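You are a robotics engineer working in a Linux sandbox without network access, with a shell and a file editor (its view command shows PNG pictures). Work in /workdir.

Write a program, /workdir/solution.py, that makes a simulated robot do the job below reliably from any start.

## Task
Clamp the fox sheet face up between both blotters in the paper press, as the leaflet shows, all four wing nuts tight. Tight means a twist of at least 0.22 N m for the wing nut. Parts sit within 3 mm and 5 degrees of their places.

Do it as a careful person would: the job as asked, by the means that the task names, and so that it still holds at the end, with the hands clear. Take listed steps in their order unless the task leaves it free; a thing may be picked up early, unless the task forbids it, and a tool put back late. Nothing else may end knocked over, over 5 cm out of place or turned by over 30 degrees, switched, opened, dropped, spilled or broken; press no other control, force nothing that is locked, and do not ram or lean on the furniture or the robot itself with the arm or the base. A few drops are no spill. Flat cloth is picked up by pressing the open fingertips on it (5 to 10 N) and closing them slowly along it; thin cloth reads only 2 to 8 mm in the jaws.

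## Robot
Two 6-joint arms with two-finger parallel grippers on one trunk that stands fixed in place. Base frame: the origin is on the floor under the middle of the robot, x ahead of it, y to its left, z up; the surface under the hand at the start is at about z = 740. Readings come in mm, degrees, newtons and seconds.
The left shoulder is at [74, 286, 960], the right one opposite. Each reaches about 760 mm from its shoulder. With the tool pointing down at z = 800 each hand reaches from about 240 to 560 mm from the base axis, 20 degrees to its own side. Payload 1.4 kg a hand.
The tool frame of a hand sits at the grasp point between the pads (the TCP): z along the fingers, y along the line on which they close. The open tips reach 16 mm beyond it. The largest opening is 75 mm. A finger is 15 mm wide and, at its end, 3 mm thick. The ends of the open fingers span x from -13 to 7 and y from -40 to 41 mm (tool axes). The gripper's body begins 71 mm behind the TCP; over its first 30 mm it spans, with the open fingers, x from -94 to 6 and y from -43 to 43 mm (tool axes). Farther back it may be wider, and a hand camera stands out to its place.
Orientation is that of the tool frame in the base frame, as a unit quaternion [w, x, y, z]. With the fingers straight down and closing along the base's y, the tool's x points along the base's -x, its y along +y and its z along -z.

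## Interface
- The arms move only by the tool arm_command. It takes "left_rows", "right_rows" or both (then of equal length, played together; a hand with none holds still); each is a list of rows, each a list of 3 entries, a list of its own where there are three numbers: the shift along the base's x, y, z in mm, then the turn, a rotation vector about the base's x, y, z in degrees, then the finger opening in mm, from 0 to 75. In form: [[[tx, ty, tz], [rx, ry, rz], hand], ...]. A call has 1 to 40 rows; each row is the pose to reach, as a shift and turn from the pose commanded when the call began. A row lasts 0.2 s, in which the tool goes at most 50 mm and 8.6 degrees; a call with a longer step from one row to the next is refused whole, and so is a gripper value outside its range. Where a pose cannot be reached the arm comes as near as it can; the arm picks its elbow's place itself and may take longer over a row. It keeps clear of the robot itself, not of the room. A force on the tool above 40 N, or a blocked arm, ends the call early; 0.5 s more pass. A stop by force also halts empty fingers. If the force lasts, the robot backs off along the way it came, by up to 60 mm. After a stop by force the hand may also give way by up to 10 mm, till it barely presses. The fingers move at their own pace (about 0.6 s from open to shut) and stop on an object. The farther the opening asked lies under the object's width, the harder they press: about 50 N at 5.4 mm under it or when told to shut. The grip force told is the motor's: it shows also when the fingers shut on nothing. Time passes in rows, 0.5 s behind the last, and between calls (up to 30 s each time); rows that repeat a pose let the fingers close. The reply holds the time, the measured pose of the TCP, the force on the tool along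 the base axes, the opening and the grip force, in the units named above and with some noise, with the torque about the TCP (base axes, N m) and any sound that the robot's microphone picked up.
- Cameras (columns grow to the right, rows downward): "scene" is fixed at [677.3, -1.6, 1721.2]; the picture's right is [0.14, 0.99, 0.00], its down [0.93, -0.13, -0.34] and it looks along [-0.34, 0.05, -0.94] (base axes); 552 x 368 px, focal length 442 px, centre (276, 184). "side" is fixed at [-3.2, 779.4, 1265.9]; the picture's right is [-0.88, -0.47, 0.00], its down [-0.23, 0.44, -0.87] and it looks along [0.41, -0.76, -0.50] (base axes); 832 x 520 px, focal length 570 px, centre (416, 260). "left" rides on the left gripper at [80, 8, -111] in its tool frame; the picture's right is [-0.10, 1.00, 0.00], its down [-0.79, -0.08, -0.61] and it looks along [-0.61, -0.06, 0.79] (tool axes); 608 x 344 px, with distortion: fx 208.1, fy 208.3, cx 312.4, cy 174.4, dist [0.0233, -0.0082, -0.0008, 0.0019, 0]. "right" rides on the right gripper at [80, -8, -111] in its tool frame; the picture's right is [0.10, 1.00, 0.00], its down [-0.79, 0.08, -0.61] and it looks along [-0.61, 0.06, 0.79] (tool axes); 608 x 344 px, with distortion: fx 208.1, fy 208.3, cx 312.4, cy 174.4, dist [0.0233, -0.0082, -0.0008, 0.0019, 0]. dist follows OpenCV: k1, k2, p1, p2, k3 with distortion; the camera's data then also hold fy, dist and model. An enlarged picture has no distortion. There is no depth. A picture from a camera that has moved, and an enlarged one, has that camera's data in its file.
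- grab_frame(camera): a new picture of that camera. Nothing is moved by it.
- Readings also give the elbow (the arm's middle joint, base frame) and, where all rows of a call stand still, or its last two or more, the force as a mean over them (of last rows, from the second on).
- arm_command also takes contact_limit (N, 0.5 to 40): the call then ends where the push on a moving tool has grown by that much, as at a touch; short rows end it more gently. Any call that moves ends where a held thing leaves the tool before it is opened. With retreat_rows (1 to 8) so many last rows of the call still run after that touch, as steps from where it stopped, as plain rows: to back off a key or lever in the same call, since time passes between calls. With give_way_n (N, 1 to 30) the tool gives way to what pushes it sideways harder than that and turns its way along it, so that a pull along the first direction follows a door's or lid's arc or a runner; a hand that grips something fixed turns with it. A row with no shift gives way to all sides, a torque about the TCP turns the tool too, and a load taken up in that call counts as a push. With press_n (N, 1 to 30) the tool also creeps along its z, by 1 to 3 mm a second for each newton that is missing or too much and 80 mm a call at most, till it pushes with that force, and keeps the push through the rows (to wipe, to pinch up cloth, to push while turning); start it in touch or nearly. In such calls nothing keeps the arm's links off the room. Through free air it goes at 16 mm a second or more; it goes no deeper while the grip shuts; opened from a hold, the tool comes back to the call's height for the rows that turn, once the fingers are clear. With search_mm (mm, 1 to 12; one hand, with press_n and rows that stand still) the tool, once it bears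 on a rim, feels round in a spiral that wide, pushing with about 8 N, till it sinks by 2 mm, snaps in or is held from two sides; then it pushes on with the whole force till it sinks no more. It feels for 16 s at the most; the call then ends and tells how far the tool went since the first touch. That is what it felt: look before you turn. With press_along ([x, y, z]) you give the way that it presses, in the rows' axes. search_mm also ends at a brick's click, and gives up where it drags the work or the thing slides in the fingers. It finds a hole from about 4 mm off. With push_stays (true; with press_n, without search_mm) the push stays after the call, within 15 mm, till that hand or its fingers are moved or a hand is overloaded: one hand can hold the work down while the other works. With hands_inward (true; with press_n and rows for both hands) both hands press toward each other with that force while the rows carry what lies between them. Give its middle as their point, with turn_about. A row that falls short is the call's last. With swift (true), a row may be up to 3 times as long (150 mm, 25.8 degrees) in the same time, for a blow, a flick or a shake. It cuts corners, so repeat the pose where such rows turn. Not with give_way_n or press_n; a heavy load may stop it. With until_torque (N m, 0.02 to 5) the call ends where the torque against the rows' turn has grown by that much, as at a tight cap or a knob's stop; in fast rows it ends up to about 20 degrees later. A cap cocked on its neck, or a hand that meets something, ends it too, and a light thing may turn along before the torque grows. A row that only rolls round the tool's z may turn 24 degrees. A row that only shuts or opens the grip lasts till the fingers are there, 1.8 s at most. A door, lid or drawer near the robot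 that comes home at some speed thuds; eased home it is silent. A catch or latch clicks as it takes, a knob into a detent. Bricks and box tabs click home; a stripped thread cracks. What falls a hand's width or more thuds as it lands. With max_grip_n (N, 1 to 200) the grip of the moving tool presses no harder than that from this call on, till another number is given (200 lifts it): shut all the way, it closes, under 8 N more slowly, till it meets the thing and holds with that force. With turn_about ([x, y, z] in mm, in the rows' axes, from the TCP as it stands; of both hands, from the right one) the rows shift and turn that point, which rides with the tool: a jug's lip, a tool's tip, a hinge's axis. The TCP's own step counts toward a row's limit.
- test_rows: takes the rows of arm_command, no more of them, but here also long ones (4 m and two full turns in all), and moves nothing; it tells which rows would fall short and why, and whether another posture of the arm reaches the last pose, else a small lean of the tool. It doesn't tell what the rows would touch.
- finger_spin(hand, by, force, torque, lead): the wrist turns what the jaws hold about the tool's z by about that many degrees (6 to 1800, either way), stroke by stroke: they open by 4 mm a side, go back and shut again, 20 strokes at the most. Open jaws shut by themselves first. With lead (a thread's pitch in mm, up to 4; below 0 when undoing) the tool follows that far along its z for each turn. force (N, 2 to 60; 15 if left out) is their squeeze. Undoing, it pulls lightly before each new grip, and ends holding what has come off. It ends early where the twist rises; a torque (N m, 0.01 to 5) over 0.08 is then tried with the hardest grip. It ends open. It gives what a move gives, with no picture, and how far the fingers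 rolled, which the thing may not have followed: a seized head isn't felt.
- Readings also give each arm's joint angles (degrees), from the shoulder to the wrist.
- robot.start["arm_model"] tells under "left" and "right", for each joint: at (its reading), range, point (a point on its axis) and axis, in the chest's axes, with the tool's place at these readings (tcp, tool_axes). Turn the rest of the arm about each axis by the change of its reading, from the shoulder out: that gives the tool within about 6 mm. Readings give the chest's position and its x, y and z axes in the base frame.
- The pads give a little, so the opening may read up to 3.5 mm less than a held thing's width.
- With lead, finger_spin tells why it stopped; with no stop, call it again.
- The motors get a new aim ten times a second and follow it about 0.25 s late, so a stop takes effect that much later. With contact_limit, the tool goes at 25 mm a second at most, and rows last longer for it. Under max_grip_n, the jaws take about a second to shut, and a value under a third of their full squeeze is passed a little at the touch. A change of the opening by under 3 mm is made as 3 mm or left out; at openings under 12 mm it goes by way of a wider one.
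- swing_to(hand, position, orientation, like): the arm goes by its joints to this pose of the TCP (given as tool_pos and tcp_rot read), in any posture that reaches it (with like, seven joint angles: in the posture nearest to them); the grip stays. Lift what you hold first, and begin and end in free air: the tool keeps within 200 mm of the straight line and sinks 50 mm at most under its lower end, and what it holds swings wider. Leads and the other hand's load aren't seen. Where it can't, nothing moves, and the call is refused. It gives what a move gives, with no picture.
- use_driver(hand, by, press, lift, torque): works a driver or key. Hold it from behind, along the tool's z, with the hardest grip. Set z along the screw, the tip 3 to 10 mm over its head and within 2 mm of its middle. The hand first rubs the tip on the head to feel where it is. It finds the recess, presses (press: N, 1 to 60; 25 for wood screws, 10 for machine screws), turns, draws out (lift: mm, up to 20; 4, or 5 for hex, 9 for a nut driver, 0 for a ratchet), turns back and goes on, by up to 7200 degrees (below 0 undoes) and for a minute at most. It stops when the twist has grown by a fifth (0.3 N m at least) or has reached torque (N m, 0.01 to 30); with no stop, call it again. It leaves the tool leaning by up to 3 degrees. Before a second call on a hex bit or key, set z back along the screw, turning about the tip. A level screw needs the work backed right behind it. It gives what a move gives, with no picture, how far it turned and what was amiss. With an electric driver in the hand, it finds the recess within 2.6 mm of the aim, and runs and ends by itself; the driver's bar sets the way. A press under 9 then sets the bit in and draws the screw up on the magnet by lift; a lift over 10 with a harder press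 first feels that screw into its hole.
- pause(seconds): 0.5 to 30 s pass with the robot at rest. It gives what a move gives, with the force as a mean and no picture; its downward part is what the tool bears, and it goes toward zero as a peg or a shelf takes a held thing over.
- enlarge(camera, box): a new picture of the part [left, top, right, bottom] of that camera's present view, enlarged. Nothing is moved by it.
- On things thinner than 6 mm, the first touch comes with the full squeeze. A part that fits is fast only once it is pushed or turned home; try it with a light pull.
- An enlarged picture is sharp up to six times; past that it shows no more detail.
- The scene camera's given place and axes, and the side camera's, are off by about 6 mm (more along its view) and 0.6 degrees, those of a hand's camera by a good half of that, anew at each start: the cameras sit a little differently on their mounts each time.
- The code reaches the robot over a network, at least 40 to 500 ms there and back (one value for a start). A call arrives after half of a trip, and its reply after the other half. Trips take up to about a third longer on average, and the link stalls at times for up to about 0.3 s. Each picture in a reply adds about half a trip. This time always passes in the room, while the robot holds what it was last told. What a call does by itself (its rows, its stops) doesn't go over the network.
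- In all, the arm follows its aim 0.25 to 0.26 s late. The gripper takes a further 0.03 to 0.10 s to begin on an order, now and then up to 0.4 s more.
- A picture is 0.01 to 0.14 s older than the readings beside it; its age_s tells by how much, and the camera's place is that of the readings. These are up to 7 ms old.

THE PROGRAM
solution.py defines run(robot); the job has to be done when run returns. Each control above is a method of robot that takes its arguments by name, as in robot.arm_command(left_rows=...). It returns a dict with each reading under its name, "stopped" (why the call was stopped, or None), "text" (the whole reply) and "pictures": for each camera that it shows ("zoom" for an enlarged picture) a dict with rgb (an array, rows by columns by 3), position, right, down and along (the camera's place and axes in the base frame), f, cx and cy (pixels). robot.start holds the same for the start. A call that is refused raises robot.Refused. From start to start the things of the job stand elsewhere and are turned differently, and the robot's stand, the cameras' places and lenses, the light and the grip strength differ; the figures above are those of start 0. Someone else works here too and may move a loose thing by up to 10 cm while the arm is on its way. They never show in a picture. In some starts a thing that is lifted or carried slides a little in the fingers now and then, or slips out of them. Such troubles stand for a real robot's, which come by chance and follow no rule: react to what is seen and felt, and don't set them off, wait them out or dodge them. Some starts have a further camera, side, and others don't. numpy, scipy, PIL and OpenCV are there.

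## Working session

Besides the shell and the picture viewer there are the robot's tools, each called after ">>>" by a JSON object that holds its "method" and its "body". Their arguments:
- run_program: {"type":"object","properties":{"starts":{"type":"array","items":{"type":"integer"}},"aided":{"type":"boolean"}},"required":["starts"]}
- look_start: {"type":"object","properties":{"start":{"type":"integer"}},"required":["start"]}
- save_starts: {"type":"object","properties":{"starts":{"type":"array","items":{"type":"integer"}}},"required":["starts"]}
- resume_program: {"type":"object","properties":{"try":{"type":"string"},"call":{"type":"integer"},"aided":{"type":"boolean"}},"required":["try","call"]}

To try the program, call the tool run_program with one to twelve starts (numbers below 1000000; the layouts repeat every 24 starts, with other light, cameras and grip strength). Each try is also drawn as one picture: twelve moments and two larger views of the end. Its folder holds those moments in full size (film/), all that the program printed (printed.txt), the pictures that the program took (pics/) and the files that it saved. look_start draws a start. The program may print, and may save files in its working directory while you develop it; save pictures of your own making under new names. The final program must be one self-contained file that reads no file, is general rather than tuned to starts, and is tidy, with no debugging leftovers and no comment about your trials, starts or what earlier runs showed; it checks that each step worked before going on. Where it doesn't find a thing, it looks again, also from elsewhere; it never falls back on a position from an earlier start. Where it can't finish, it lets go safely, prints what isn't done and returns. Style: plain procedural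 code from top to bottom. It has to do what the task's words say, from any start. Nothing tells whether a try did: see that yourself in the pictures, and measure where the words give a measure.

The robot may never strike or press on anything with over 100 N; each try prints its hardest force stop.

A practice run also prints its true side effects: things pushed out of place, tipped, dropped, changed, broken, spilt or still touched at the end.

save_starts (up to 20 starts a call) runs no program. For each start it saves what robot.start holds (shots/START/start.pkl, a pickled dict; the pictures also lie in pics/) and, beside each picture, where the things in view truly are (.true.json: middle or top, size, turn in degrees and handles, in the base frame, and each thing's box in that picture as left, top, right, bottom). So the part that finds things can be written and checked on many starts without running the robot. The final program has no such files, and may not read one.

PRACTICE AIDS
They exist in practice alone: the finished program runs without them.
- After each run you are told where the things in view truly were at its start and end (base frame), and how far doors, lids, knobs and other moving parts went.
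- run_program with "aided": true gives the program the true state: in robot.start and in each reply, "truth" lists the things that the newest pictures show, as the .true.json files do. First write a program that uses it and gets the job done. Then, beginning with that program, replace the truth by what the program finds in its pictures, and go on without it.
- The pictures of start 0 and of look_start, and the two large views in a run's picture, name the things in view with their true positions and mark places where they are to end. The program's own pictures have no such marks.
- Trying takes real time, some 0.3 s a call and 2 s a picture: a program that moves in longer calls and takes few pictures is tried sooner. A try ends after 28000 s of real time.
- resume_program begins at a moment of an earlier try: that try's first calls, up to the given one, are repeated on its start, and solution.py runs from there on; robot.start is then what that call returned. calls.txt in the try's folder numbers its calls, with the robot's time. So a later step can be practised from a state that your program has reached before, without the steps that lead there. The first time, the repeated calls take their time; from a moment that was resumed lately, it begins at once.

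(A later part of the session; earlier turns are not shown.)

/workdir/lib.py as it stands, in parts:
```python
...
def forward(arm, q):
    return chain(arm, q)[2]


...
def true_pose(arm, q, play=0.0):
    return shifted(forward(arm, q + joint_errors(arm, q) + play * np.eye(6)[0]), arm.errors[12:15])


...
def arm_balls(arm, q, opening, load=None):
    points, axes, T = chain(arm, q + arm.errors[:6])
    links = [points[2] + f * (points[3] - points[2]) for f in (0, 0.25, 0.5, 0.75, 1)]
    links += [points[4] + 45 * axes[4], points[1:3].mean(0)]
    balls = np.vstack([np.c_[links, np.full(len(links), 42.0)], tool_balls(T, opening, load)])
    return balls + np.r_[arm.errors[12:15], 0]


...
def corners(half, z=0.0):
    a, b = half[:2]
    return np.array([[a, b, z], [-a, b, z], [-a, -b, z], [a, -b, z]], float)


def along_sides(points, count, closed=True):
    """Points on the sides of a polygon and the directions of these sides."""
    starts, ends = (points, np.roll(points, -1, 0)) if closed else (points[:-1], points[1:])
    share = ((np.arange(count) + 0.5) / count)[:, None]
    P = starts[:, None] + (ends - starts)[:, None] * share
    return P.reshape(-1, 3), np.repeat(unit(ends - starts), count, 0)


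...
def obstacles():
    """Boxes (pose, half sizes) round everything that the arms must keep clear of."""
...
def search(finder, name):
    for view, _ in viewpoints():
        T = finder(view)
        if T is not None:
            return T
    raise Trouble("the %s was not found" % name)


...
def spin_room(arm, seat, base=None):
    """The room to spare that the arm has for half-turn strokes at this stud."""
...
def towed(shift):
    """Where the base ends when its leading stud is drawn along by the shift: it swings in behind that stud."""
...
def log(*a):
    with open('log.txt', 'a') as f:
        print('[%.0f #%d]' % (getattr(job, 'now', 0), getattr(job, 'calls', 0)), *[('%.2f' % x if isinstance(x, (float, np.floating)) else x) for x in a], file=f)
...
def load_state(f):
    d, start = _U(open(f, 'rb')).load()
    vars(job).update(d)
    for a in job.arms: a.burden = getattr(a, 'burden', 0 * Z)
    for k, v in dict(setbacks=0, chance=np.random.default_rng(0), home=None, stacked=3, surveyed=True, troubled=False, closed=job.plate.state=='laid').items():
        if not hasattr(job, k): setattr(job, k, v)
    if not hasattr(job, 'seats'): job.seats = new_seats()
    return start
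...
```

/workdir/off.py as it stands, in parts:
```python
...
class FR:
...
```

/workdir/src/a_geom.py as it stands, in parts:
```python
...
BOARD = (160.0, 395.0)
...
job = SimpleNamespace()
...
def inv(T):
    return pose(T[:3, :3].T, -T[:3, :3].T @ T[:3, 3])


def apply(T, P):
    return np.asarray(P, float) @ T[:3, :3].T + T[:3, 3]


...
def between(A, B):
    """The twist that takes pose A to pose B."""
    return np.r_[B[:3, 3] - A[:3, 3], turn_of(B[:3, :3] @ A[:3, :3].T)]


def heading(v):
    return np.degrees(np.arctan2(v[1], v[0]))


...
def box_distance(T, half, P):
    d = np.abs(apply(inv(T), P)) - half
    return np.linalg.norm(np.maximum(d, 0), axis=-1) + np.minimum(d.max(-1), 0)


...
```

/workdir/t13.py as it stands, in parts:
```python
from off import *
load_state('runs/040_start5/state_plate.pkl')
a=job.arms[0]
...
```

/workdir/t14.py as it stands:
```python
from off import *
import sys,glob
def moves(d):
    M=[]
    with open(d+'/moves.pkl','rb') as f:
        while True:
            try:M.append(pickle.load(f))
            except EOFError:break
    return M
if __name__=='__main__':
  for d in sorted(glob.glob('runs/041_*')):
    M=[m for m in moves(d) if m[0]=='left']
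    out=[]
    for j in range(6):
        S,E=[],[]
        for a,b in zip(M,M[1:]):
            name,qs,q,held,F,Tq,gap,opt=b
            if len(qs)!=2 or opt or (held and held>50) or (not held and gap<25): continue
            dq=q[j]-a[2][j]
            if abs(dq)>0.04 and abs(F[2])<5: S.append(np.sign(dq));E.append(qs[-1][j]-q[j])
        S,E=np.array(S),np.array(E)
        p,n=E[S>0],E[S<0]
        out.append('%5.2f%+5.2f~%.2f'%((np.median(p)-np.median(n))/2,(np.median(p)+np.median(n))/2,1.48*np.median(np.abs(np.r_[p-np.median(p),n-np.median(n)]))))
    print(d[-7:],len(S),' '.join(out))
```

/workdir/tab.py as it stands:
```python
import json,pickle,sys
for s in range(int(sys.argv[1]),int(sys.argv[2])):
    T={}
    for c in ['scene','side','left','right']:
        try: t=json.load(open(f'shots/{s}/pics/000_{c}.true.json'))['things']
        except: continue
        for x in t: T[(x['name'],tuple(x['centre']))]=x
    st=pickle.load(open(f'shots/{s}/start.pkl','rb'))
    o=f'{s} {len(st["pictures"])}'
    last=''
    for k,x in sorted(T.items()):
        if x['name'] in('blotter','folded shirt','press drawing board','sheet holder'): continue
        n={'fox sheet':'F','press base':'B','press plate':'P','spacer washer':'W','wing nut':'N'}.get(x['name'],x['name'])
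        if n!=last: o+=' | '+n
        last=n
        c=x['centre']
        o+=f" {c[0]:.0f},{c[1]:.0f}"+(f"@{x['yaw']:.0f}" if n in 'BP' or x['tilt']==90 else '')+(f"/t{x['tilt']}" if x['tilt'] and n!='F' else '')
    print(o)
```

```bash
cd /workdir && grep -h ">>" runs/04*/log.txt | grep -v "torque grew" | sed -e 's/^[^>]*>> //' -e 's/[0-9.]\+/N/g' | cut -c1-220 | sort | uniq -c | sort -rn | head -20; grep -B6 -A3 "meet the robot" runs/046_start59/log.txt | cut -c1-200; grep -l "meet the robot" runs/*/log.txt | head -20; sed -n 478,480p runs/046_start59/calls.txt | cut -c1-300
```

```text
      7 arm_command left hand out of reach, approached as far as the arm can: row N (row N: the arm would meet the robot's body; short by N mm and N degrees)
      4 arm_command stopped in row N (right hand): the held thing left the tool; the commanded pose is now the measured one
      3 arm_command stopped in row N (left hand): the held thing left the tool; the commanded pose is now the measured one
      1 arm_command right hand out of reach, approached as far as the arm can: row N (row N: joint N at its end (N is at the shoulder); short by N mm and N degrees)
      1 arm_command left hand out of reach, approached as far as the arm can: row N (row N: the arm can't take that pose from this posture; short by N mm and N degrees)
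      1 arm_command heard: thud | stopped in row N (left hand): the held thing left the tool; the commanded pose is now the measured one
[620 #464] gap 19.50 22
[630 #469] bear -1.72 [-1.   0.6  1.5]
[632 #472] 158_look [ 1.41  1.31 -0.12  0.09  0.04 -0.53] 0.83
[632 #472] MOVE left [264.63 106.31 749.52] 37.56 180 5 -28 [388.29 295.98 767.49]
[641 #475] 159_look [ 0.89 -2.8   1.4  -1.52  2.52 -1.68] 0.81
[643 #478] 160_look [-0.12 -0.42  0.16  2.75 -1.07  0.3 ] 0.78
[645 #479]    >> arm_command left hand out of reach, approached as far as the arm can: row 6 (row 6: the arm would meet the robot's body; short by 3.0 mm and 0.0 degrees)
[646 #480] bear -1.74 [-0.6  0.5  0.5]
[646 #480] down [-1.94  1.43 -1.74 -0.02  0.06 -0.52] [-0.6  0.5  0.5]
[647 #481] gap 19.50 22
runs/041_start0/log.txt
runs/041_start11/log.txt
runs/046_start59/log.txt
runs/046_start61/log.txt
478 642.9 s enlarge
479 645.0 s arm_command
480 645.9 s arm_command
```

```bash
cd /workdir && grep -B4 -A2 "meet the robot" runs/041_start0/log.txt runs/041_start11/log.txt runs/046_start61/log.txt | sed 's/runs.//' | cut -c1-190 | head -60; grep -B3 "at its end" runs/04*/log.txt | cut -c1-250
```

```text
041_start0/log.txt-[515 #347] haul 148.74 [-7.8   6.09] [ 2.36 -2.35  4.51 -0.51 -1.03 -0.38] [ 6.2 -5.3 10.3]
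041_start0/log.txt-[516 #348] haul 148.53 [-8.01  6.3 ] [ 2.71 -2.26  4.69 -0.56 -1.09 -0.29] [ 5.5 -7.2 10.2]
041_start0/log.txt-[517 #349] haul 148.31 [-8.26  6.5 ] [ 2.85 -2.45  4.88 -0.67 -1.01 -0.3 ] [ 6.6 -6.5  9.6]
041_start0/log.txt-[518 #350] haul 147.90 [-8.51  6.73] [ 3.31 -2.56  5.   -0.71 -1.08 -0.3 ] [ 5.9 -6.6 11.2]
041_start0/log.txt:[519 #351]    >> arm_command left hand out of reach, approached as far as the arm can: row 1 (row 1: the arm would meet the robot's body; short by 3.0 mm and 1.0 degrees)
041_start0/log.txt-[519 #351] haul 147.47 [-8.81  6.96] [ 3.72 -2.75  5.34 -0.75 -1.16 -0.3 ] [ 6.  -7.5 11.1]
041_start0/log.txt-[530 #356] 111_press [ 0.42 -3.2  -0.   -0.    0.   -0.72] 0.75
--
041_start11/log.txt-[682 #410] washer [-1.05 -0.32 -7.98] [-0.7  0.6  0.8]
041_start11/log.txt-[687 #414] 168_seated [-1.12 -0.68  0.01 -0.   -0.    0.  ] 0.95
041_start11/log.txt-[687 #414] MOVE left [267.31  35.59 749.33] 34.57 180 17 -19 [387.38 304.55 768.18]
041_start11/log.txt-[692 #416] 169_look [ 2.18 -3.56  3.38 -2.1   0.36 -4.18] 0.68
041_start11/log.txt:[694 #417]    >> arm_command left hand out of reach, approached as far as the arm can: row 2 (row 2: the arm would meet the robot's body; short by 5.0 mm and 2.0 degrees)
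041_start11/log.txt-[700 #423] settle gave up [ 2.1  -1.16 -3.55  0.08 -0.14 -1.58]
041_start11/log.txt-[700 #424] 170_look [ 0.61 -1.26  0.21 -1.34 -5.61 -3.38] 0.85
041_start11/log.txt:[702 #425]    >> arm_command left hand out of reach, approached as far as the arm can: row 1 (row 1: the arm would meet the robot's body; short by 4.0 mm and 0.0 degrees)
041_start11/log.txt:[703 #426]    >> arm_command left hand out of reach, approached as far as the arm can: row 1 (row 1: the arm would meet the robot's body; short by 3.0 mm and 0.0 degrees)
041_start11/log.txt-[703 #426] bear 26.31 [-0.1 -0.3 -0.7]
041_start11/log.txt-[703 #426] down [-2.46  2.39 26.31  0.04  0.13  5.88] [-0.1 -0.3 -0.7]
--
046_start61/log.txt-[540 #445] haul 82.43 [-6.75  4.44] [ 8.34 -5.27  3.64 -0.68 -2.1   0.3 ] [ 4.8 -4.3  6.7]
046_start61/log.txt-[541 #446] haul 82.52 [-7.5   4.92] [ 8.34 -5.12  3.5  -0.77 -2.09  0.28] [ 6.  -5.4  6.6]
046_start61/log.txt-[542 #447] haul 82.76 [-8.25  5.38] [ 8.31 -4.78  3.3  -0.68 -2.15  0.2 ] [ 7.8 -6.6  7. ]
046_start61/log.txt-[543 #448] haul 81.92 [-9.    5.81] [ 9.24 -4.99  3.75 -0.71 -2.29  0.2 ] [ 9.5 -6.9  7. ]
046_start61/log.txt:[544 #449]    >> arm_command left hand out of reach, approached as far as the arm can: row 2 (row 2: the arm would meet the robot's body; short by 6.0 mm and 1.0 degrees)
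046_start61/log.txt-[544 #449] haul 80.88 [-9.83  6.26] [10.42 -5.21  4.24 -0.76 -2.5   0.22] [ 7.8 -7.3  7.2]
046_start61/log.txt:[545 #450]    >> arm_command left hand out of reach, approached as far as the arm can: row 1 (row 1: the arm would meet the robot's body; short by 5.0 mm and 1.0 degrees)
046_start61/log.txt-[545 #450] haul 79.48 [-10.77   6.73] [11.9  -5.64  4.87 -0.84 -2.74  0.21] [ 7.8 -7.5  7.6]
046_start61/log.txt-[556 #455] 167_press [-1.55 -2.89  0.   -0.    0.   -0.86] 0.77
runs/046_start55/log.txt-[981 #674] 207_hold [ 1.14 -0.15 17.78] 0.91 [ 0.97 -0.14 18.05] 0.89 0.01 0.89
runs/046_start55/log.txt-[981 #674] 208_stud [-0.65  0.29  0.07] 0.54
runs/046_start55/log.txt-[981 #674] lined [2.64 3.1 ] 6.04
runs/046_start55/log.txt:[982 #675]    >> arm_command right hand out of reach, approached as far as the arm can: row 1 (row 1: joint 4 at its end (1 is at the shoulder); short by 4.0 mm and 0.0 degrees)
```

```bash
cd /workdir && cat > t23.py <<'E'
from t14 import *
d=sys.argv[1]; M=moves(d)
np.set_printoptions(precision=1,suppress=True,linewidth=220,floatmode='fixed',sign=' ')
job.robot=FR();job.robot.start=load_state(d+'/state_cal.pkl')
A={a.name:a for a in job.arms}
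job.surveyed=True
for i,m in enumerate(M):
    name,qs,q,held,F,Tq,gap,opt=m
    a=A[name]
    T,half=obstacles()['trunk']
    c=[]
    for k in qs[-6:]:
        e=a.errors;a.errors=e*0
        b=arm_balls(a,k,gap);a.errors=e
        dd=box_distance(T,half,b[:,:3])-b[:,3]
        c.append((dd.min(),b[dd.argmin()]))
    v,b=min(c,key=lambda x:x[0])
    if v<float(sys.argv[2]): print(i,name[0],len(qs)-1,'q',qs[-1].round(),'tcp',forward(a,qs[-1])[:3,3],'clear %.0f'%v,b)
E
python3 t23.py runs/046_start59 25 | cut -c1-170 | head -30
```

```text
283 r 6 q [ 53.0  50.0  -4.0 -43.0  -3.0 -48.0] tcp [ 277.1   30.2  755.6] clear 8 [ 188.9   30.7  875.7   20.0]
284 r 1 q [ 53.0  50.0  -4.0 -43.0  -3.0 -48.0] tcp [ 277.1   30.2  755.6] clear 8 [ 188.9   30.7  875.7   20.0]
285 r 1 q [ 53.0  49.0  -5.0 -42.0  -3.0 -47.0] tcp [ 279.7   31.1  765.2] clear 8 [ 188.9   30.7  875.7   20.0]
286 r 4 q [ 53.0  44.0  -7.0 -36.0  -3.0 -48.0] tcp [ 282.7   34.4  807.5] clear 17 [ 190.7   30.4  884.7   20.0]
294 l 1 q [-42.0  23.0  34.0 -63.0   5.0  35.0] tcp [ 271.2   96.4  784.2] clear 24 [ 170.8  106.0  893.8   20.0]
295 l 1 q [-42.0  23.0  34.0 -62.0   6.0  35.0] tcp [ 270.6  100.3  784.2] clear 24 [ 170.8  106.0  893.8   20.0]
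296 l 6 q [-41.0  28.0  36.0 -68.0   5.0  39.0] tcp [ 269.5  100.6  755.4] clear -4 [ 169.3  100.7  865.6   20.0]
297 l 1 q [-41.0  28.0  36.0 -69.0   5.0  39.0] tcp [ 269.5  100.6  752.4] clear -7 [ 169.3  100.7  862.6   20.0]
298 l 1 q [-41.0  28.0  36.0 -69.0   5.0  39.0] tcp [ 269.5  100.6  752.4] clear -7 [ 169.3  100.7  862.6   20.0]
299 l 1 q [-41.0  27.0  36.0 -68.0   5.0  39.0] tcp [ 270.6   99.9  760.8] clear -7 [ 169.3  100.7  862.6   20.0]
300 l 4 q [-41.0  20.0  34.0 -59.0   5.0  39.0] tcp [ 271.7   98.2  802.7] clear 0 [ 169.6  101.1  870.4   20.0]
2050 l 17 q [ -53.0   19.0   32.0  -49.0   -8.0 -107.0] tcp [ 260.0   62.9  812.1] clear 20 [ 179.8   59.3  881.0   11.0]
2051 l 1 q [ -53.0   19.0   32.0  -49.0   -8.0 -107.0] tcp [ 260.0   62.9  812.1] clear 20 [ 172.8   78.5  880.9   11.0]
2134 l 31 q [ -53.0   18.0   33.0  -49.0   -8.0 -107.0] tcp [ 259.6   67.1  815.3] clear 23 [ 179.6   62.4  884.1   11.0]
2135 l 1 q [-52.0  17.0  35.0 -59.0  -7.0 -59.0] tcp [ 258.8   68.4  815.1] clear 24 [ 207.8   45.4  861.3    9.0]
2136 l 4 q [-52.0  12.0  30.0 -50.0  -7.0 -59.0] tcp [ 260.8   65.4  855.1] clear 24 [ 207.5   45.3  861.3    9.0]
```

```bash
cd /workdir && cat > t24.py <<'E'
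import glob,re,sys
for d in sorted(glob.glob('runs/%s*'%sys.argv[1])):
    L=open(d+'/log.txt').read().split('\n');out=[]
    for i,l in enumerate(L):
        m=re.search(r'PLAN (\w)\w+ (\d+) \[(.*)\]',l)
        if m:
            v=[float(x) for x in m.group(3).split()]
            t=next((x for x in L[i:i+14] if ' touch ' in x),None)
            k=next((x for x in L[i:i+20] if '_laid' in x),None)
            if t and k:
                tv=[float(x) for x in re.search(r'\[(.*?)\] \[',t[t.index('touch'):]).group(1).split()]
                o=[float(x) for x in re.search(r'_laid \d \[(.*?)\]',k).group(1).split()]
                out.append('%s%s l%3.0f z%4.1f (%4.1f %5.1f %4.1f)'%(m.group(1),m.group(2),v[0]*57,tv[2],*o))
    if out: print(d[5:].replace('_start','/').ljust(7),' | '.join(out))
E
python3 t24.py 04
```

```text
040/0   r60 l-11 z 5.7 (-1.3  15.8  0.0) | r36 l-12 z 4.4 ( 1.6   1.7  0.3) | r36 l-11 z 3.0 (-0.1  11.0  0.2)
040/12  r36 l-23 z 3.9 (-1.3   0.3 -0.8) | r36 l-23 z 4.9 (-2.5   3.3 -1.1) | r36 l-12 z 2.4 (-3.9   1.7 -0.8)
040/18  r36 l-23 z 1.4 (-2.1   0.1 -1.4) | r36 l-23 z 3.7 (-4.5   0.0 -2.3) | r36 l-13 z 0.0 (-5.7   3.0 -1.1)
040/3   r36 l-34 z 1.6 (-2.5   3.3 -0.6) | r36 l-34 z 7.6 ( 0.1   1.4 -0.8) | r36 l-23 z 4.4 (-4.5   1.1 -1.3)
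040/5   r44 l-34 z 5.0 ( 1.6   1.7 -0.4) | r36 l-34 z 4.1 (-2.7   0.6 -1.5) | r36 l-34 z 3.3 (-1.7  -1.0 -0.3)
040/7   r36 l-12 z 1.5 (-4.5   1.0 -1.3) | r36 l-12 z-0.5 (-8.0 -14.7  1.0) | r36 l-12 z 3.2 (-2.3  -1.3 -1.5)
041/0   r60 l-11 z 3.6 (-0.9  19.1 -0.1) | r36 l-12 z 5.0 ( 0.0   0.5  0.6) | r36 l-12 z 1.2 ( 0.1   9.8  1.1)
041/11  r36 l-11 z 0.7 (-1.0  -1.1  0.4) | r36 l-12 z 2.9 ( 0.0   1.7  0.0) | r36 l-12 z 0.0 ( 1.3  -1.1  0.7)
041/12  r36 l-23 z 3.1 (-2.5  -0.3 -1.6) | r36 l-23 z 4.0 (-1.3   2.3 -0.4) | r36 l-12 z 3.0 (-1.9   1.9 -0.6)
041/14  r36 l-12 z 2.2 (-2.5  -1.4 -1.4) | r36 l-12 z 4.7 (-1.6   0.3 -1.4) | r36 l-12 z 3.4 (-1.6   2.1 -2.2)
041/18  r36 l-23 z 2.9 (-2.1   0.1 -1.9) | r36 l-23 z 2.0 (-1.0  -0.7  0.3) | r36 l-12 z 3.0 ( 1.1  12.6  0.4)
041/21  r36 l-23 z 0.1 (-1.2   2.5  0.0) | r36 l-23 z 4.4 (-0.1   3.3  0.4) | r36 l-23 z 3.4 (-0.8   4.8 -0.7)
041/23  r36 l-33 z-0.3 ( 3.7  -1.7 -0.5) | r36 l-34 z 1.8 ( 0.1   0.1 -0.3) | r36 l-23 z 1.1 ( 3.3 -13.8 -1.6)
041/3   r36 l-34 z 1.2 (-4.2  -3.0 -1.2) | r36 l-34 z 3.5 (-1.0   1.0  0.0) | r36 l-23 z 5.6 (-3.9   6.5 -1.0)
041/5   r44 l-34 z 0.5 (-2.1   3.5 -0.9) | r36 l-34 z 0.1 (-2.9   1.7 -1.5) | r36 l-34 z 0.7 (-1.4   1.3 -0.6)
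041/6   r36 l-11 z 3.0 ( 2.9  -0.3  1.4) | r36 l-12 z 2.6 (-0.6  -1.4 -0.1) | r36 l-12 z 1.5 ( 3.5   1.3  1.5)Traceback (most recent call last):
  File "/workdir/t24.py", line 3, in <module>
    L=open(d+'/log.txt').read().split('\n');out=[]
      ~~~~^^^^^^^^^^^^^^
FileNotFoundError: [Errno 2] No such file or directory: 'runs/045_start11/log.txt'
```

```bash
cd /workdir && python3 t24.py 046; python3 tab.py 0 24 | cut -c1-200 | head -30
```

```text
046/49  r36 l-23 z 2.9 (-1.2  -1.4  0.0) | r36 l-23 z 3.3 (-3.1   2.7 -0.9) | r36 l-23 z 6.3 (-0.6  16.3 -0.4)
046/50  r36 l-23 z 1.2 ( 0.6  -1.0 -0.1) | r36 l-23 z 4.7 ( 0.1   2.3  0.3) | r36 l-23 z 1.8 (-1.3  10.6 -0.4)
046/52  r36 l-23 z 0.2 (-2.5  -2.5 -0.8) | r36 l-23 z 1.5 (-2.7  -0.8 -1.2) | r36 l-23 z 3.5 ( 0.6   0.3 -1.7)
046/55  r36 l-12 z 0.8 (-2.1   0.0 -1.5) | r36 l-12 z 2.3 (-6.0   2.0 -2.5) | r36 l-12 z 2.1 (-1.3   2.7 -1.6)
046/56  r36 l-34 z 1.3 (-1.9   1.3 -0.3) | r36 l-34 z 3.1 (-2.3   4.7  0.2) | r36 l-34 z 1.2 (-1.9   0.5  0.0)
046/57  r36 l-23 z 3.3 ( 0.1  -0.1  1.1) | r36 l-23 z 4.8 ( 0.8  -0.1  0.2) | r36 l-23 z 4.0 ( 1.1  -2.5  0.6)
046/58  r36 l-34 z 1.8 (-1.0  -1.9 -0.3) | r36 l-34 z 4.6 (-0.1   2.5 -0.1) | r36 l-34 z 3.8 (-1.0  -0.8 -0.4)
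046/59  r36 l-12 z 1.7 ( 1.0  -5.0  2.1) | r36 l-12 z 3.1 ( 1.0   2.1  0.9) | r36 l-12 z-1.7 (-0.1  -4.8  1.6)
046/61  r36 l  0 z 1.7 (-5.7  -1.0 -1.5) | r36 l  1 z 2.1 (-2.5   0.7 -0.9) | r36 l  1 z 1.3 (-5.2  -0.8 -1.1)
046/63  r36 l-12 z 4.4 (-5.0  -1.9 -2.5) | r36 l-11 z 1.5 (-11.3  -1.4  0.7) | r36 l-12 z 1.1 (-4.8  -1.9 -1.2)
046/64  r36 l-12 z 0.5 ( 1.2   1.4  0.1) | r36 l  0 z 4.9 ( 1.4   0.3 -0.4) | r36 l -0 z 2.0 (-1.4  -0.1 -0.8)
046/65  r36 l-12 z 0.7 (-1.3   0.6 -1.4) | r36 l-12 z 3.6 (-2.9   0.0 -1.4) | r36 l-12 z 4.0 ( 0.7   2.9 -1.5)
0 4 | F 483,-111 | B 503,34@-87 | P 469,273@-3 | W 281,168 295,432 344,22 349,74 | N 326,-246 326,-184 326,-122 342,-73@87/t90
1 4 | F 533,-11 | B 508,200@-90 | P 523,455@-90 | W 334,592 375,382 394,600/t37 474,327 | N 370,0@20/t90 376,-84 376,40 387,-160@90/t90
2 4 | F 533,-11 | B 508,200@-90 | P 539,542@0 | W 332,544 341,211 355,321 375,427 | N 369,-100@14/t90 376,-146 376,-22 377,20@148/t90
3 4 | F 583,-61 | B 558,150@-90 | P 597,409@-86 | W 374,273/t40 381,188 384,523 536,539 | N 426,-196 426,-10 438,-86@70/t90 441,-143@-55/t90
4 4 | F 533,-61 | B 508,150@-90 | P 533,407@83 | W 324,164/t40 339,289 377,518 608,272 | N 376,-196 376,-134 376,-72 376,-10
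5 4 | F 583,-11 | B 560,167@-91 | P 584,480@-96 | W 385,338 392,230 393,550 422,598/t46 | N 426,-146 426,-84 426,-22 426,40
6 4 | F 533,-211 | B 508,0@-90 | P 523,255@-90 | W 344,128 360,392 440,132 504,379 | N 376,-346 376,-284 376,-222 394,-150@-165/t90
7 4 | F 533,-111 | B 508,100@-90 | P 523,355@-90 | W 324,112/t44 345,413 374,312 440,502/t30 | N 364,-240@-21/t90 365,-194@-120/t90 376,-122 376,-60
8 4 | F 583,-11 | B 558,200@-90 | P 573,455@-90 | W 382,441 395,281 413,586 489,329 | N 405,55@138/t90 412,-34@92/t90 426,-146 426,-84
9 4 | F 533,-111 | B 508,100@-90 | P 523,355@-90 | W 322,489/t33 341,387 358,223 415,476 | N 376,-246 376,-184 376,-122 376,-60
10 4 | F 583,-11 | B 558,200@-90 | P 507,597@-2/t4 | W 372,381/t33 372,491/t31 407,242 435,426 | N 425,49@-112/t90 426,-146 426,-84 426,-22
11 4 | F 483,-211 | B 458,0@-90 | P 470,355@163 | W 273,106/t38 274,48/t42 340,150 497,171 | N 320,-295@-64/t90 326,-346 326,-222 326,-160
12 4 | F 483,-11 | leaflet 740,233 | B 458,200@-90 | P 478,549@30 | W 282,570 311,481 422,333 532,332 | N 326,-84 326,-22 326,40 333,-152@136/t90
13 4 | F 483,-111 | B 458,100@-90 | P 473,355@-90 | W 275,499/t32 285,427 306,54 474,229 | N 326,-246 326,-184 337,-82@178/t90 343,-129@-36/t90
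14 4 | F 533,-211 | B 508,0@-90 | P 549,335@-2 | W 329,111 371,316 392,127 446,125 | N 354,-243@154/t90 376,-346 376,-284 376,-160
15 4 | F 533,-161 | B 508,50@-90 | P 523,305@-90 | W 335,438 370,173 415,430 477,173 | N 376,-234 376,-172 376,-110 384,-306@-57/t90
16 4 | F 483,-161 | B 458,50@-90 | P 510,300@3 | W 273,221/t36 286,394 311,273 320,448/t41 | N 326,-296 326,-234 326,-172 326,-110
17 4 | F 533,-111 | B 508,100@-90 | P 523,355@-90 | W 332,363 370,222 463,485 529,234 | N 367,-174@-5/t90 376,-246 376,-60 389,-133@-134/t90
18 4 | F 533,-61 | B 508,150@-90 | P 523,405@-90 | W 324,220/t40 342,367 393,529 503,537 | N 376,-196 376,-134 376,-72 378,5@72/t90
19 4 | F 483,-161 | B 458,50@-90 | P 519,295@2 | W 275,193/t43 303,426 341,184 386,428 | N 312,-315@-179/t90 326,-234 326,-172 326,-110
20 4 | F 483,-161 | B 466,19@-89 | P 481,369@-177 | W 274,245/t38 326,214 447,212 493,209 | N 309,-216@-65/t90 326,-172 326,-110 327,-280@-84/t90
21 4 | F 583,-161 | B 558,50@-90 | P 540,258@92 | W 396,437 397,74 469,449/t39 530,449/t44 | N 425,-189@91/t90 426,-296 426,-234 426,-110
22 4 | F 483,-61 | B 433,144@179 | P 498,431@-170 | W 274,388/t40 300,223 325,481 351,336 | N 326,-180@-162/t90 326,-134 326,-72 334,-38@-6/t90
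23 4 | F 583,-61 | B 532,166@75 | P 573,405@-90 | W 392,496 405,366 417,419 461,531 | N 426,-134 426,-72 426,-10 442,-212@35/t90
```

```bash
cd /workdir && cat > t25.py <<'E'
import glob,re,sys
for d in sorted(glob.glob('runs/%s*'%sys.argv[1])):
    try: s=open(d+'/log.txt').read()
    except: continue
    if 'plate room' not in s: continue
    s=s[s.index('plate room'):]
    s=s[:s.index('snapshot plate')] if 'snapshot plate' in s else s
    out=[]
    for l in s.split('\n'):
        if l.startswith('plate room'): out.append('room %.0f'%float(l.split()[2]))
        m=re.search(r'PLAN (\w)\w+ \[(.*)\]',l)
        if m:
            v=[float(x) for x in m.group(2).split()]
            import math; out.append('%s lean %.0f'%(m.group(1),math.degrees(math.acos(-v[2]))))
        m=re.search(r'hover \[(.*?)\]',l)
        if m: v=[float(x) for x in m.group(1).split()]; out.append('h%.1f'%math.hypot(*v[:2]))
        m=re.search(r'(lower|seat) (\S+)',l)
        if m: out.append('%s%.0f'%(m.group(1)[0].upper(),float(m.group(2))))
        if 'TROUBLE' in l: out.append('TROUBLE')
        m=re.search(r'TRUE \[(.*?)\].*plate\', \[(.*?)\], (\S+),',l)
        if m: out.append('T[%s|%s]'%(m.group(1).replace(' ',''),m.group(2).replace(' ','')))
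    print(d[5:].replace('_start','/').ljust(7),' '.join(out)[:260])
E
python3 t25.py 04
```

```text
040/0   room 12 l lean 24 h0.8 L-4 L-14 L-14 S-0 S-1 T[503.0,34.0|0.0,0.0,18.0]
040/12  room 11 l lean 0 h0.9 L-6 L-15 L-15 S-1 S-1 T[458.0,200.0|0.0,0.0,18.0]
040/18  room 14 l lean 14 h2.3 h2.3 h1.4 h0.4 L-2 L-14 L-14 S1 T[508.0,150.0|-1.0,0.0,18.0]
040/3   room 10 l lean 30 h2.6 h0.4 L0 L-1 L-1 L-2 h3.6 h1.8 h0.4 L3 L-2 L-2 L-4 h0.2 L3 L-1 L-2 L-4 TROUBLE l lean 30 h1.6 h0.8 L-4 L-14 L-14 S1 T[556.0,150.0|0.0,1.0,18.0]
040/5   room 9 l lean 35 h1.0 L-3 L-14 L-14 S1 T[560.0,167.0|1.0,-1.0,18.0]
040/7   room 13 l lean 20 h2.0 h0.8 L-1 L-13 L-13 S1 S1 T[508.0,100.0|1.0,0.0,18.0]
041/0   room 12 l lean 24 h0.8 L-4 L-14 L-14 S0 T[503.0,34.0|1.0,-1.0,18.0]
041/11  room 13 l lean 20 h2.7 h0.4 L-3 L-14 L-14 S1 S0 T[458.0,0.0|1.0,-1.0,18.0]
041/12  room 11 l lean 0 h0.3 L-5 L-15 L-15 S-1 T[458.0,200.0|0.0,0.0,18.0]
041/14  room 10 l lean 30 h2.1 h0.2 L-0 L-1 L-1 L-2 T[508.0,0.0|13.0,-6.0,48.0] h3.1 h2.3 h3.3 h1.8 L3 L-1 L-1 L-2 T[508.0,0.0|19.0,-4.0,48.0] h2.3 h2.3 h0.1 L2 L-14 L-14 S2 S2 T[508.0,0.0|0.0,-1.0,18.0]
041/18  room 14 l lean 14 h1.1 h0.8 L-5 L-15 L-15 S-1 S-1 T[508.0,150.0|-1.0,0.0,18.0]
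041/21  room 9 l lean 35 TROUBLE l lean 35 h0.9 L-3 L-13 L-13 S1 T[558.0,50.0|0.0,0.0,18.0]
041/23  room 12 l lean 24 h3.4 h0.9 L2 L0 L0 L-1 T[532.0,166.0|24.0,-7.0,47.0] h0.4 L6 L2 L0 L-2 T[532.0,166.0|24.0,-6.0,47.0] h2.2 h0.3 L5 L2 L-1 L-2 T[532.0,166.0|24.0,-5.0,47.0] TROUBLE l lean 30 h0.9 L-5 L-14 L-14 S0 T[532.0,166.0|0.0,1.0,18.0]
041/3   room 10 l lean 30 h0.6 L-3 L-15 L-15 S1 S0 T[558.0,150.0|1.0,1.0,18.0]
041/5   room 9 l lean 35 h0.4 L-4 L-14 L-14 S-0 S-0 T[560.0,167.0|1.0,1.0,18.0]
041/6   room 10 l lean 30 h3.0 h1.5 h2.4 h1.5 L2 L1 L0 L-0 T[508.0,0.0|18.0,-6.0,48.0] h5.0 h4.2 h5.2 h5.0 L-8 L-8 S6 S5 S4 S3 h3.9 h5.4 h4.7 h2.7 L-5 L-5 L-10 L-10 S3 S2 T[509.0,0.0|0.0,-1.0,18.0]
043/0   room 12 l lean 24 TROUBLE l lean 24 h0.6 L-3 L-13 L-13 S-0 S-1 T[503.0,34.0|0.0,0.0,13.0]
043/18  room 14 l lean 14 h1.6 h0.8 L-4 L-17 L-17 S-1 S-1 T[508.0,150.0|-1.0,-1.0,13.0]
043/21  room 9 l lean 35 h1.2 h1.8 h0.7 L-4 L-15 L-15 S1 S1 T[558.0,50.0|0.0,0.0,13.0]
043/5   room 9 l lean 35 h0.8 L-4 L-13 L-13 S0 T[560.0,167.0|1.0,0.0,13.0]
044/18  room 14 l lean 14 h2.7 h0.9 L-4 L-15 L-15 S-1 S-1 T[508.0,150.0|0.0,-1.0,13.0]
044/21  room 9 l lean 35 TROUBLE l lean 35 h0.2 L-3 L-14 L-14 S1 S0 T[558.0,50.0|1.0,0.0,13.0]
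044/5   room 9 l lean 35 h0.8 L-5 L-14 L-14 S0 T[560.0,167.0|1.0,1.0,13.0]
046/49  room 15 l lean 11 h1.7 h0.3 L-0 L-2 L-4 L-5 T[508.0,200.0|2.0,-1.0,45.0] h1.1 h2.3 h1.3 h1.0 L-7 L-15 L-15 S1 T[508.0,200.0|1.0,0.0,18.0]
046/50  room 3 l lean 50 h1.8 h0.8 L2 L2 L1 L1 T[508.0,200.0|21.0,-3.0,48.0] h4.5 h6.2 h6.2 h5.3 L-10 L-10 S8 S7 S5 S5 h10.4 h6.9 h7.1 h7.3 L6 L1 L-0 L-20 S3 S2 T[524.0,199.0|1.0,1.0,18.0]
046/52  room 14 l lean 14 TROUBLE l lean 14 h0.2 L-4 L-16 L-16 S-0 T[508.0,150.0|0.0,-1.0,18.0]
046/55  room 13 l lean 20 h1.7 h0.2 L-5 L-14 L-14 S1 S1 T[508.0,100.0|0.0,0.0,18.0]
046/56  room 12 l lean 24 h0.8 L-1 L-2 L-5 L-26 S1 S-1 S-1 T[558.0,200.0|0.0,0.0,18.0]
046/57  room 13 l lean 20 h0.5 L-4 L-14 L-14 S-0 S-1 T[508.0,100.0|1.0,-1.0,18.0]
046/58  room 6 l lean 45 h2.6 h0.3 L-5 L-12 L-12 S2 T[558.0,200.0|1.0,1.0,18.0]
046/59  room 13 l lean 20 h1.6 h0.7 L-4 L-14 L-14 S0 S-0 T[458.0,0.0|1.0,-1.0,18.0]
046/61  room 16 l lean 11 h0.9 L-6 L-15 L-15 S-0 T[458.0,100.0|-1.0,-1.0,18.0]
046/63  room 12 l lean 24 h2.6 h0.5 L-6 L-15 L-15 S0 T[508.0,50.0|0.0,-1.0,18.0]
046/64  room 14 l lean 14 h3.3 h2.4 h2.1 h1.5 L-7 L-16 L-16 S5 S5 S5 S4 h2.1 h1.7 h0.7 L-6 L-18 L-18 S5 S5 S5 S4 h1.3 h0.9 h0.9 L-8 L-8 S5 S4 S4 S4 TROUBLE l lean 11 h0.7 L-7 L-17 L-17 S2 T[458.0,50.0|-1.0,1.0,18.0]
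046/65  room 13 l lean 20 h1.6 h0.8 L-1 L-3 L-20 L-20 S0 T[508.0,100.0|0.0,0.0,18.0]
```

```bash
cd /workdir && cat > t26.py <<'E'
from t14 import *
import re,os
np.set_printoptions(precision=1,suppress=True,linewidth=220,floatmode='fixed',sign=' ')
for d in sorted(glob.glob('runs/041*')+glob.glob('runs/046*')):
    if not os.path.exists(d+'/state_plate.pkl'): continue
    M=moves(d); job.robot=FR();job.robot.start=load_state(d+'/state_plate.pkl')
    a=job.arms[0]
    s=open(d+'/log.txt').read(); s=s[s.index('plate room'):s.index('snapshot plate')]
    i0=s.index(' lower ')
    hov=[float(x) for x in re.findall(r'hover \[(.*?)\]',s[:i0])[-1].split()]
    Ls=re.findall(r' lower (\S+)',s)[:2]
    idx=[i for i,m in enumerate(M) if m[3] and m[3]>100 and len(m[1])==17 and m[0]=='left']
    idx=[i for i in idx if np.abs(M[i][1][-1]-M[i][1][0]).max()<3]
    i=idx[0]
    q0,q1=M[i-2][2],M[i-1][2]
    dd=between(true_pose(a,q0),true_pose(a,q1))
    print(d[5:].replace('_start','/').ljust(7),Ls,'hover off',-np.array(hov),'move',dd,'end',(dd-hov)[[0,1,5]],'dq',q1-q0)
E
python3 t26.py | cut -c1-220
```

```text
041/0   ['-3.84', '-13.73'] hover off [ 0.0 -0.8  0.7 -0.0 -0.0 -0.2] move [  0.5  -0.4 -10.5  -0.1  -0.2   0.1] end [ 0.5 -1.2 -0.1] dq [-0.0  0.6  1.5 -2.3  0.1  0.1]
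041/11  ['-2.88', '-14.16'] hover off [ 0.1 -0.3  1.0 -0.6  0.3  0.2] move [  0.6  -0.5 -10.0   0.5  -0.5  -0.2] end [ 0.7 -0.9  0.1] dq [-0.2  0.7  1.1 -1.9  0.7 -0.1]
041/12  ['-5.09', '-14.67'] hover off [ 0.0 -0.3 -1.4 -0.3  0.1  0.2] move [-0.1  0.4 -9.8  0.0 -0.0 -0.1] end [-0.1  0.1  0.1] dq [ 0.0  0.6  1.2 -1.8  0.0 -0.2]
041/14  ['-0.25', '-0.91'] hover off [ 0.2  0.1  1.0  0.0  0.5  0.0] move [ 1.7 -4.1 -7.3  0.2 -1.0 -0.2] end [ 1.9 -4.0 -0.2] dq [-0.5  0.7  0.7 -2.1  0.8 -0.1]
041/18  ['-5.25', '-15.19'] hover off [ 0.0  0.8 -0.5 -0.5  0.1  0.1] move [ -0.3  -2.4 -10.8   0.2  -0.0  -0.4] end [-0.3 -1.6 -0.3] dq [-0.4  0.8  1.1 -1.9  0.1 -0.1]
041/21  ['-3.25', '-13.23'] hover off [ 0.4  0.8  1.5 -0.1 -0.3 -0.0] move [ -0.3  -2.6 -10.8  -0.1  -0.0  -0.0] end [ 0.1 -1.8 -0.1] dq [-0.2  1.0  0.7 -1.7  0.0  0.2]
041/23  ['2.16', '0.32'] hover off [-0.9  0.3 -1.3  0.0  0.2 -0.1] move [ 2.0 -0.2 -2.5 -0.1 -0.6  0.1] end [ 1.1  0.1  0.0] dq [ 0.0  0.1  0.5 -1.2  0.1  0.1]
041/3   ['-3.49', '-15.11'] hover off [ 0.6  0.2  0.6  0.1 -0.3 -0.0] move [ -0.5  -0.0 -10.1  -0.0  -0.0   0.0] end [ 0.1  0.2 -0.0] dq [-0.0  0.7  1.3 -2.0  0.0  0.0]
041/5   ['-4.44', '-14.21'] hover off [ 0.3 -0.3  1.3 -0.1  0.1 -0.1] move [ -0.8   0.6 -11.8  -0.0  -0.1   0.1] end [-0.5  0.3 -0.0] dq [ 0.0  0.8  1.6 -2.5  0.0  0.1]
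041/6   ['1.87', '0.93'] hover off [-1.3  0.7  0.5  0.3 -0.1  0.2] move [ 3.1 -0.1 -4.6 -0.5 -0.5  0.1] end [ 1.8  0.6  0.3] dq [ 0.2  0.3  0.8 -1.7 -0.2 -0.1]
046/49  ['-0.43', '-1.95'] hover off [ 0.1  0.3  0.8 -0.0 -0.1 -0.0] move [ 2.1 -1.1 -7.3  0.1 -0.5 -0.1] end [ 2.2 -0.8 -0.1] dq [-0.2  0.6  0.7 -1.7  0.2 -0.0]
046/50  ['2.34', '1.71'] hover off [ 0.7 -0.3  1.2 -0.2 -0.5  0.1] move [ 3.0 -0.5 -4.9 -0.0 -0.8 -0.2] end [ 3.7 -0.8 -0.1] dq [ 0.0  1.2  0.4 -2.4 -0.0 -0.3]
046/52  ['-4.06', '-15.92'] hover off [-0.2  0.1 -0.9 -0.1  0.1 -0.1] move [ 1.0 -1.4 -9.1  0.3 -0.2  0.1] end [ 0.9 -1.3 -0.0] dq [-0.2  0.8  0.8 -1.7  0.4  0.2]
046/55  ['-4.78', '-13.85'] hover off [-0.1  0.1 -0.2 -0.2  0.1  0.1] move [  0.7   1.1 -10.7   0.2  -0.4   0.0] end [ 0.6  1.2  0.1] dq [ 0.0  0.5  1.7 -2.4  0.3 -0.1]
046/56  ['-0.70', '-2.08'] hover off [ 0.8  0.1  1.5 -0.0 -0.2 -0.2] move [-1.4 -1.1 -8.2 -0.1 -0.1 -0.1] end [-0.6 -1.1 -0.3] dq [-0.1  0.3  1.6 -1.9 -0.0  0.1]
046/57  ['-4.01', '-14.33'] hover off [-0.4  0.3 -0.5 -0.0  0.1 -0.1] move [ 0.6 -1.4 -9.6 -0.1 -0.2 -0.0] end [ 0.2 -1.1 -0.1] dq [-0.1  0.7  1.1 -2.0  0.0  0.1]
046/58  ['-4.80', '-12.31'] hover off [ 0.2  0.2 -0.1  0.0 -0.1 -0.3] move [  0.0   0.6 -10.8  -0.0   0.1   0.3] end [ 0.2  0.8 -0.0] dq [ 0.0  1.4  0.5 -1.8  0.1  0.2]
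046/59  ['-3.99', '-14.01'] hover off [ 0.6  0.3 -0.2 -0.3  0.1 -0.1] move [-1.3 -2.1 -9.8  0.0 -0.3  0.0] end [-0.7 -1.8 -0.1] dq [-0.4  0.4  1.6 -2.2  0.3  0.3]
046/61  ['-5.90', '-15.42'] hover off [-0.8  0.5  0.6  0.1  0.2 -0.0] move [  1.1  -0.2 -12.5  -0.0  -0.3   0.1] end [ 0.3  0.3  0.1] dq [ 0.0  0.8  1.6 -2.6  0.1  0.1]
046/63  ['-5.51', '-14.78'] hover off [-0.4 -0.2 -0.6 -0.5  0.7 -0.1] move [ -0.2  -1.6 -11.0   0.0  -0.7  -0.1] end [-0.7 -1.8 -0.2] dq [-0.3  0.4  2.1 -3.0  0.4  0.0]
046/64  ['-6.86', '-16.05'] hover off [ 1.1 -1.1  0.4 -0.1 -0.2  0.1] move [ -0.0   0.5 -13.3  -0.1  -0.2   0.0] end [ 1.1 -0.6  0.2] dq [ 0.0  0.5  2.2 -3.0  0.0 -0.0]
046/65  ['-1.15', '-3.46'] hover off [ 0.8  0.0  1.0 -0.8  0.2 -0.1] move [-1.2 -0.1 -8.3  0.9 -0.4  0.2] end [-0.4 -0.1  0.1] dq [-0.4  0.3  1.5 -1.7  1.1  0.3]
```

```bash
cd /workdir && cat > t27.py <<'E'
from off import *
import sys,glob
d=sys.argv[1]
job.robot=FR();job.robot.start=load_state(d+'/state_plate.pkl')
print('base',job.base[:3,3],heading(job.base[:3,0]),'board',job.board[:3,3],heading(job.board[:3,0]),'rack',job.rack[:3,3])
for a in job.arms: print(a.name,a.root,a.errors[:6],a.errors[12:15])
rack = apply(job.rack, along_sides(corners((50, 70)), 6)[0])
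for dy in range(-60,200,30):
    row=[]
    for dx in range(-200,-90,10):
        b=towed(np.array([dx,dy,0.]))
        l=apply(inv(job.board),b[:3,3])
        r=min(spin_room(job.arms[0],s,b) for s in job.seats)
        row.append('%3.0f/%3.0f'%(r,BOARD[0]+l[0]))
    print(dy,' '.join(row))
E
python3 t27.py runs/046_start58
```

```text
base [559.26 208.73 770.5 ] 0.3479699648795628 board [539.32 209.4  748.  ] 0.3906875717043118 rack [586.88 -55.68 748.  ]
left [ 60.  300.1 960. ] [  0.17  -0.5    3.88 -10.75   0.19  -1.03] [-16.26   6.03  21.54]
right [  60.  -299.9  960. ] [-0.13  0.95  0.68 -0.66  1.16 -2.5 ] [1.31 0.75 7.89]
-60   7/ -8   5/  1   3/ 11  -1/ 20  -1/ 29  -1/ 38  -1/ 47  -1/ 56  -1/ 65  -1/ 74  -1/ 82
-30  11/ -4   9/  5   6/ 15   4/ 24   0/ 33  -1/ 42  -1/ 51  -1/ 61  -1/ 70  -1/ 79  -1/ 88
0  15/ -1  12/  8  10/ 18   8/ 27   5/ 37   1/ 46  -1/ 55  -1/ 65  -1/ 74  -1/ 83  -1/ 92
30  16/ -4  14/  5  12/ 15  10/ 24   8/ 33   5/ 42   2/ 52  -1/ 61  -1/ 70  -1/ 79  -1/ 88
60  18/ -7  16/  2  15/ 11  13/ 20  11/ 29   8/ 38   6/ 47   3/ 56  -1/ 65  -1/ 74  -1/ 83
90  20/-11  18/ -2  17/  7  15/ 16  13/ 25  11/ 34   9/ 43   7/ 52   4/ 61   1/ 69  -1/ 78
120  21/-15  19/ -6  18/  3  16/ 12  14/ 21  12/ 30  10/ 38   7/ 47   5/ 56   1/ 64  -1/ 73
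150  20/-19  18/-10  17/ -1  15/  8  13/ 16  11/ 25   9/ 34   7/ 42   4/ 51   0/ 59  -1/ 68
180  19/-23  17/-14  16/ -6  14/  3  12/ 12  10/ 20   8/ 29   6/ 37   3/ 46  -1/ 54  -1/ 63
```

```bash
cd /workdir && cat > ll.sh <<'E'
#!/bin/bash
# ll.sh rundir from-pattern nlines [width] [grep -v pattern]
sed -n "/$2/,\$p" /workdir/runs/$1/log.txt | grep -v "${5:-zzzz}" | head -$3 | sed -e "s/'//g" -e 's/\.0\([],)]\)/\1/g' -e 's/  */ /g' -e 's/, /,/g' -e 's/\[ /[/g' -e 's/\(\.[0-9]\)[0-9]\([] ]\)/\1\2/g' | cut -c1-${4:-150}
E
chmod +x ll.sh; ./ll.sh 046_start61 "snapshot plate" 75 150 "trim\|lined\|_hold\|_stud\|haul\|census\|bear\|_small"
```

```text
[456 #389] snapshot plate
[456 #389] WASHER right [298.8 48.5 752.0] 160 11 2 47.46
[465 #391] 150_look [-2.7 3.0 -0.4 -0.4 0.4 4.4] 0.93
[466 #393] 151_look [0.0 1.1 -0.5 0.4 -0.2 6.5] 0.66
[469 #395] down [-0.3 0.6 -0.7 0.3 0.2 -0.3] [-0.4 -0.9 6.3]
[470 #396] gap 20.3 22
[484 #405] touch [-0.8 -1.1 -2.1] [-0.1 -0.1 4.5]
[491 #411] touch [0.3 0.6 -8.7] [0.1 0.4 0.4]
[495 #415] 158_seated [0.1 1.0 0.0 0. -0. 0. ] 0.93
[495 #415] WASHER left [275.7 420.9 751.8] 40 11 1 -23.95
[504 #418] 159_look [2.1 6.7 1.3 0.0 -2.6 2.2] 0.97
[506 #421] 160_look [0.8 0.2 0.5 -0.4 -0.1 -1.0] 0.94
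[509 #423] down [-2.4 -1.1 -0.6 -0.0 0.1 0.3 ] [-2.6 -0.9 10.7]
[510 #424] gap 20.3 22
[519 #431] touch [0.0 0.1 -9.6] [-1. -1. 0.6]
[523 #435] 165_seated [0.2 -0.9 0.0 -0. -0. 0. ] 0.93
[523 #435] TOW left 1 [-70. 60. 0.] [-71.2 58.3 0. 0. 0. -0.9] 12.00
[528 #439] hub [-0.7 0.6 -0.9] 7.00
[544 #449] >> arm_command left hand out of reach,approached as far as the arm can: row 2 (row 2: the arm would meet the robots body; short by 6.0 mm a
[545 #450] >> arm_command left hand out of reach,approached as far as the arm can: row 1 (row 1: the arm would meet the robots body; short by 5.0 mm a
[556 #455] 167_press [-1.5 -2.8 0. -0. 0. -0.8] 0.77
[556 #456] TRUE [387,154] -91.0 [(otter,[0,0,-5],-1,0),(otter,[1,-3,-2],1,0),(plate,[0,-1,18],0,0)]
[556 #456] MOVE left [265.8 491.9 749.4] 31.6 180 11 -22 [405. 311.5 767.6]
[561 #458] 168_look [-0.5 5.5 2.1 8.3 -5.9 9.4] 0.75
[569 #465] settle gave up [-11.8 4. 0.9 1.0 2.8 -0.2]
[569 #466] 169_look [0.4 0.5 0.7 -2.8 -4.6 0.7] 0.91
[571 #467] down [14.3 -4.0 1.8 -1.1 -3.4 0.1] [-1.9 -0.7 7. ]
[572 #468] gap 0.0 22
[572 #468] TROUBLE put_washers Trouble(the fingers did not close on the part as they should)
[572 #468] snapshot trouble468
[586 #478] 170_plate [380. 148. 762.] 0.78
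[586 #479] 172_seated [0. 0. 0. -0. 0. -0.] 0.00
[586 #482] 176_seated [-0.0 -0.0 -0. 0. -0. 0. ] 0.00
[602 #527] WASHER left [255.6 486.7 751.8] 100 11 0 -70.67
[608 #529] 217_look [-2.2 11.4 -3.9 0.6 -1.4 -10.6] 0.87
[615 #536] settle gave up [-14.0 6.0 3.1 -2.4 0.4 -0.0]
[615 #537] 218_look [0.9 0.5 -1.1 0.3 0.3 2.1] 0.94
[617 #538] down [16.4 -2.6 7.4 3.5 -0.7 -0.5] [-0.4 -2. 15.5]
[617 #538] TROUBLE put_washers Trouble(the fingers did not get down beside the part)
[617 #538] snapshot trouble538
[629 #548] 219_plate [380. 148. 762.] 0.78
[629 #549] 221_seated [-0. 0. 0. 0. 0. -0.] 0.00
[629 #552] 225_seated [0.0 0.0 0. -0. 0. -0. ] 0.00
[629 #573] WASHER left [463.0 244.0 791.1 ] 100 11 3 -8.80
[642 #575] 245_look [4.3 13.4 -39.1 -0.7 0.6 -2.9] 0.13
[642 #575] TROUBLE put_washers Trouble(a part is not where it was seen)
[642 #575] snapshot trouble575
[653 #584] 246_plate [380. 150. 762.] 0.75
[653 #585] 248_seated [0. 0. 0. -0. -0. 0.] 0.00
[653 #588] 252_seated [0. 0. 0. -0. -0. 0.] 0.00
[653 #609] WASHER left [256.8 486.7 751.8] 40 0 0 -50.67
[665 #611] 272_look [-1.1 10.3 -5.9 1.0 -1.5 9.6] 0.92
[672 #618] settle gave up [-12.7 4.6 3.1 -1.7 2.2 -0.2]
[672 #619] 273_look [-0.0 0.9 0.7 -0.6 0.4 -1.0] 0.72
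[674 #620] down [12.4 -4.0 7.3 2.1 -2.1 1.0] [0.9 -0.6 14.6]
[674 #620] TROUBLE put_washers Trouble(the fingers did not get down beside the part)
[674 #620] snapshot trouble620
[686 #630] 274_plate [380. 148. 762.] 0.77
[686 #631] 276_seated [0. 0. 0. 0. -0. 0.] 0.00
[686 #634] 280_seated [-2.4 1.3 0. 0. 0. -0. ] 0.08
[686 #656] WASHER left [257.3 487.1 751.8] 20 11 3 -28.80
[699 #658] 301_look [-1.3 9.7 -4.6 1.1 -1.5 18.1] 0.88
[706 #665] settle gave up [-11.8 3.1 3.9 -1.6 2.2 -0.1]
[706 #666] 302_look [0.5 1.5 -0.2 0.4 -0.1 -2.5] 0.84
[708 #667] down [13.1 -3.4 6.7 1.5 -2.8 0.5] [-2.8 -2. 18.4]
[708 #667] TROUBLE put_washers Trouble(the fingers did not get down beside the part)
[708 #667] snapshot trouble667
[720 #677] 303_plate [380. 150. 762.] 0.76
[720 #678] 305_seated [0. 0. 0. 0. -0. 0.] 0.00
[720 #681] 309_seated [0. 0.0 0. 0. -0. -0. ] 0.00
[720 #702] WASHER left [463.0 244. 791.0] 300 22 3 -8.80
[733 #704] 329_look [-4.1 8.9 -39.2 -0.5 0.0 -3.1] 0.72
[733 #704] WASHER left [257.3 487.1 751.8] 80 11 0 -50.67
[738 #706] 330_look [-2.1 11.5 -5.2 1.7 -1.7 13.3 ] 0.88
[745 #713] settle gave up [-14.5 3.7 0.7 -3.0 0.4 0.0]
```

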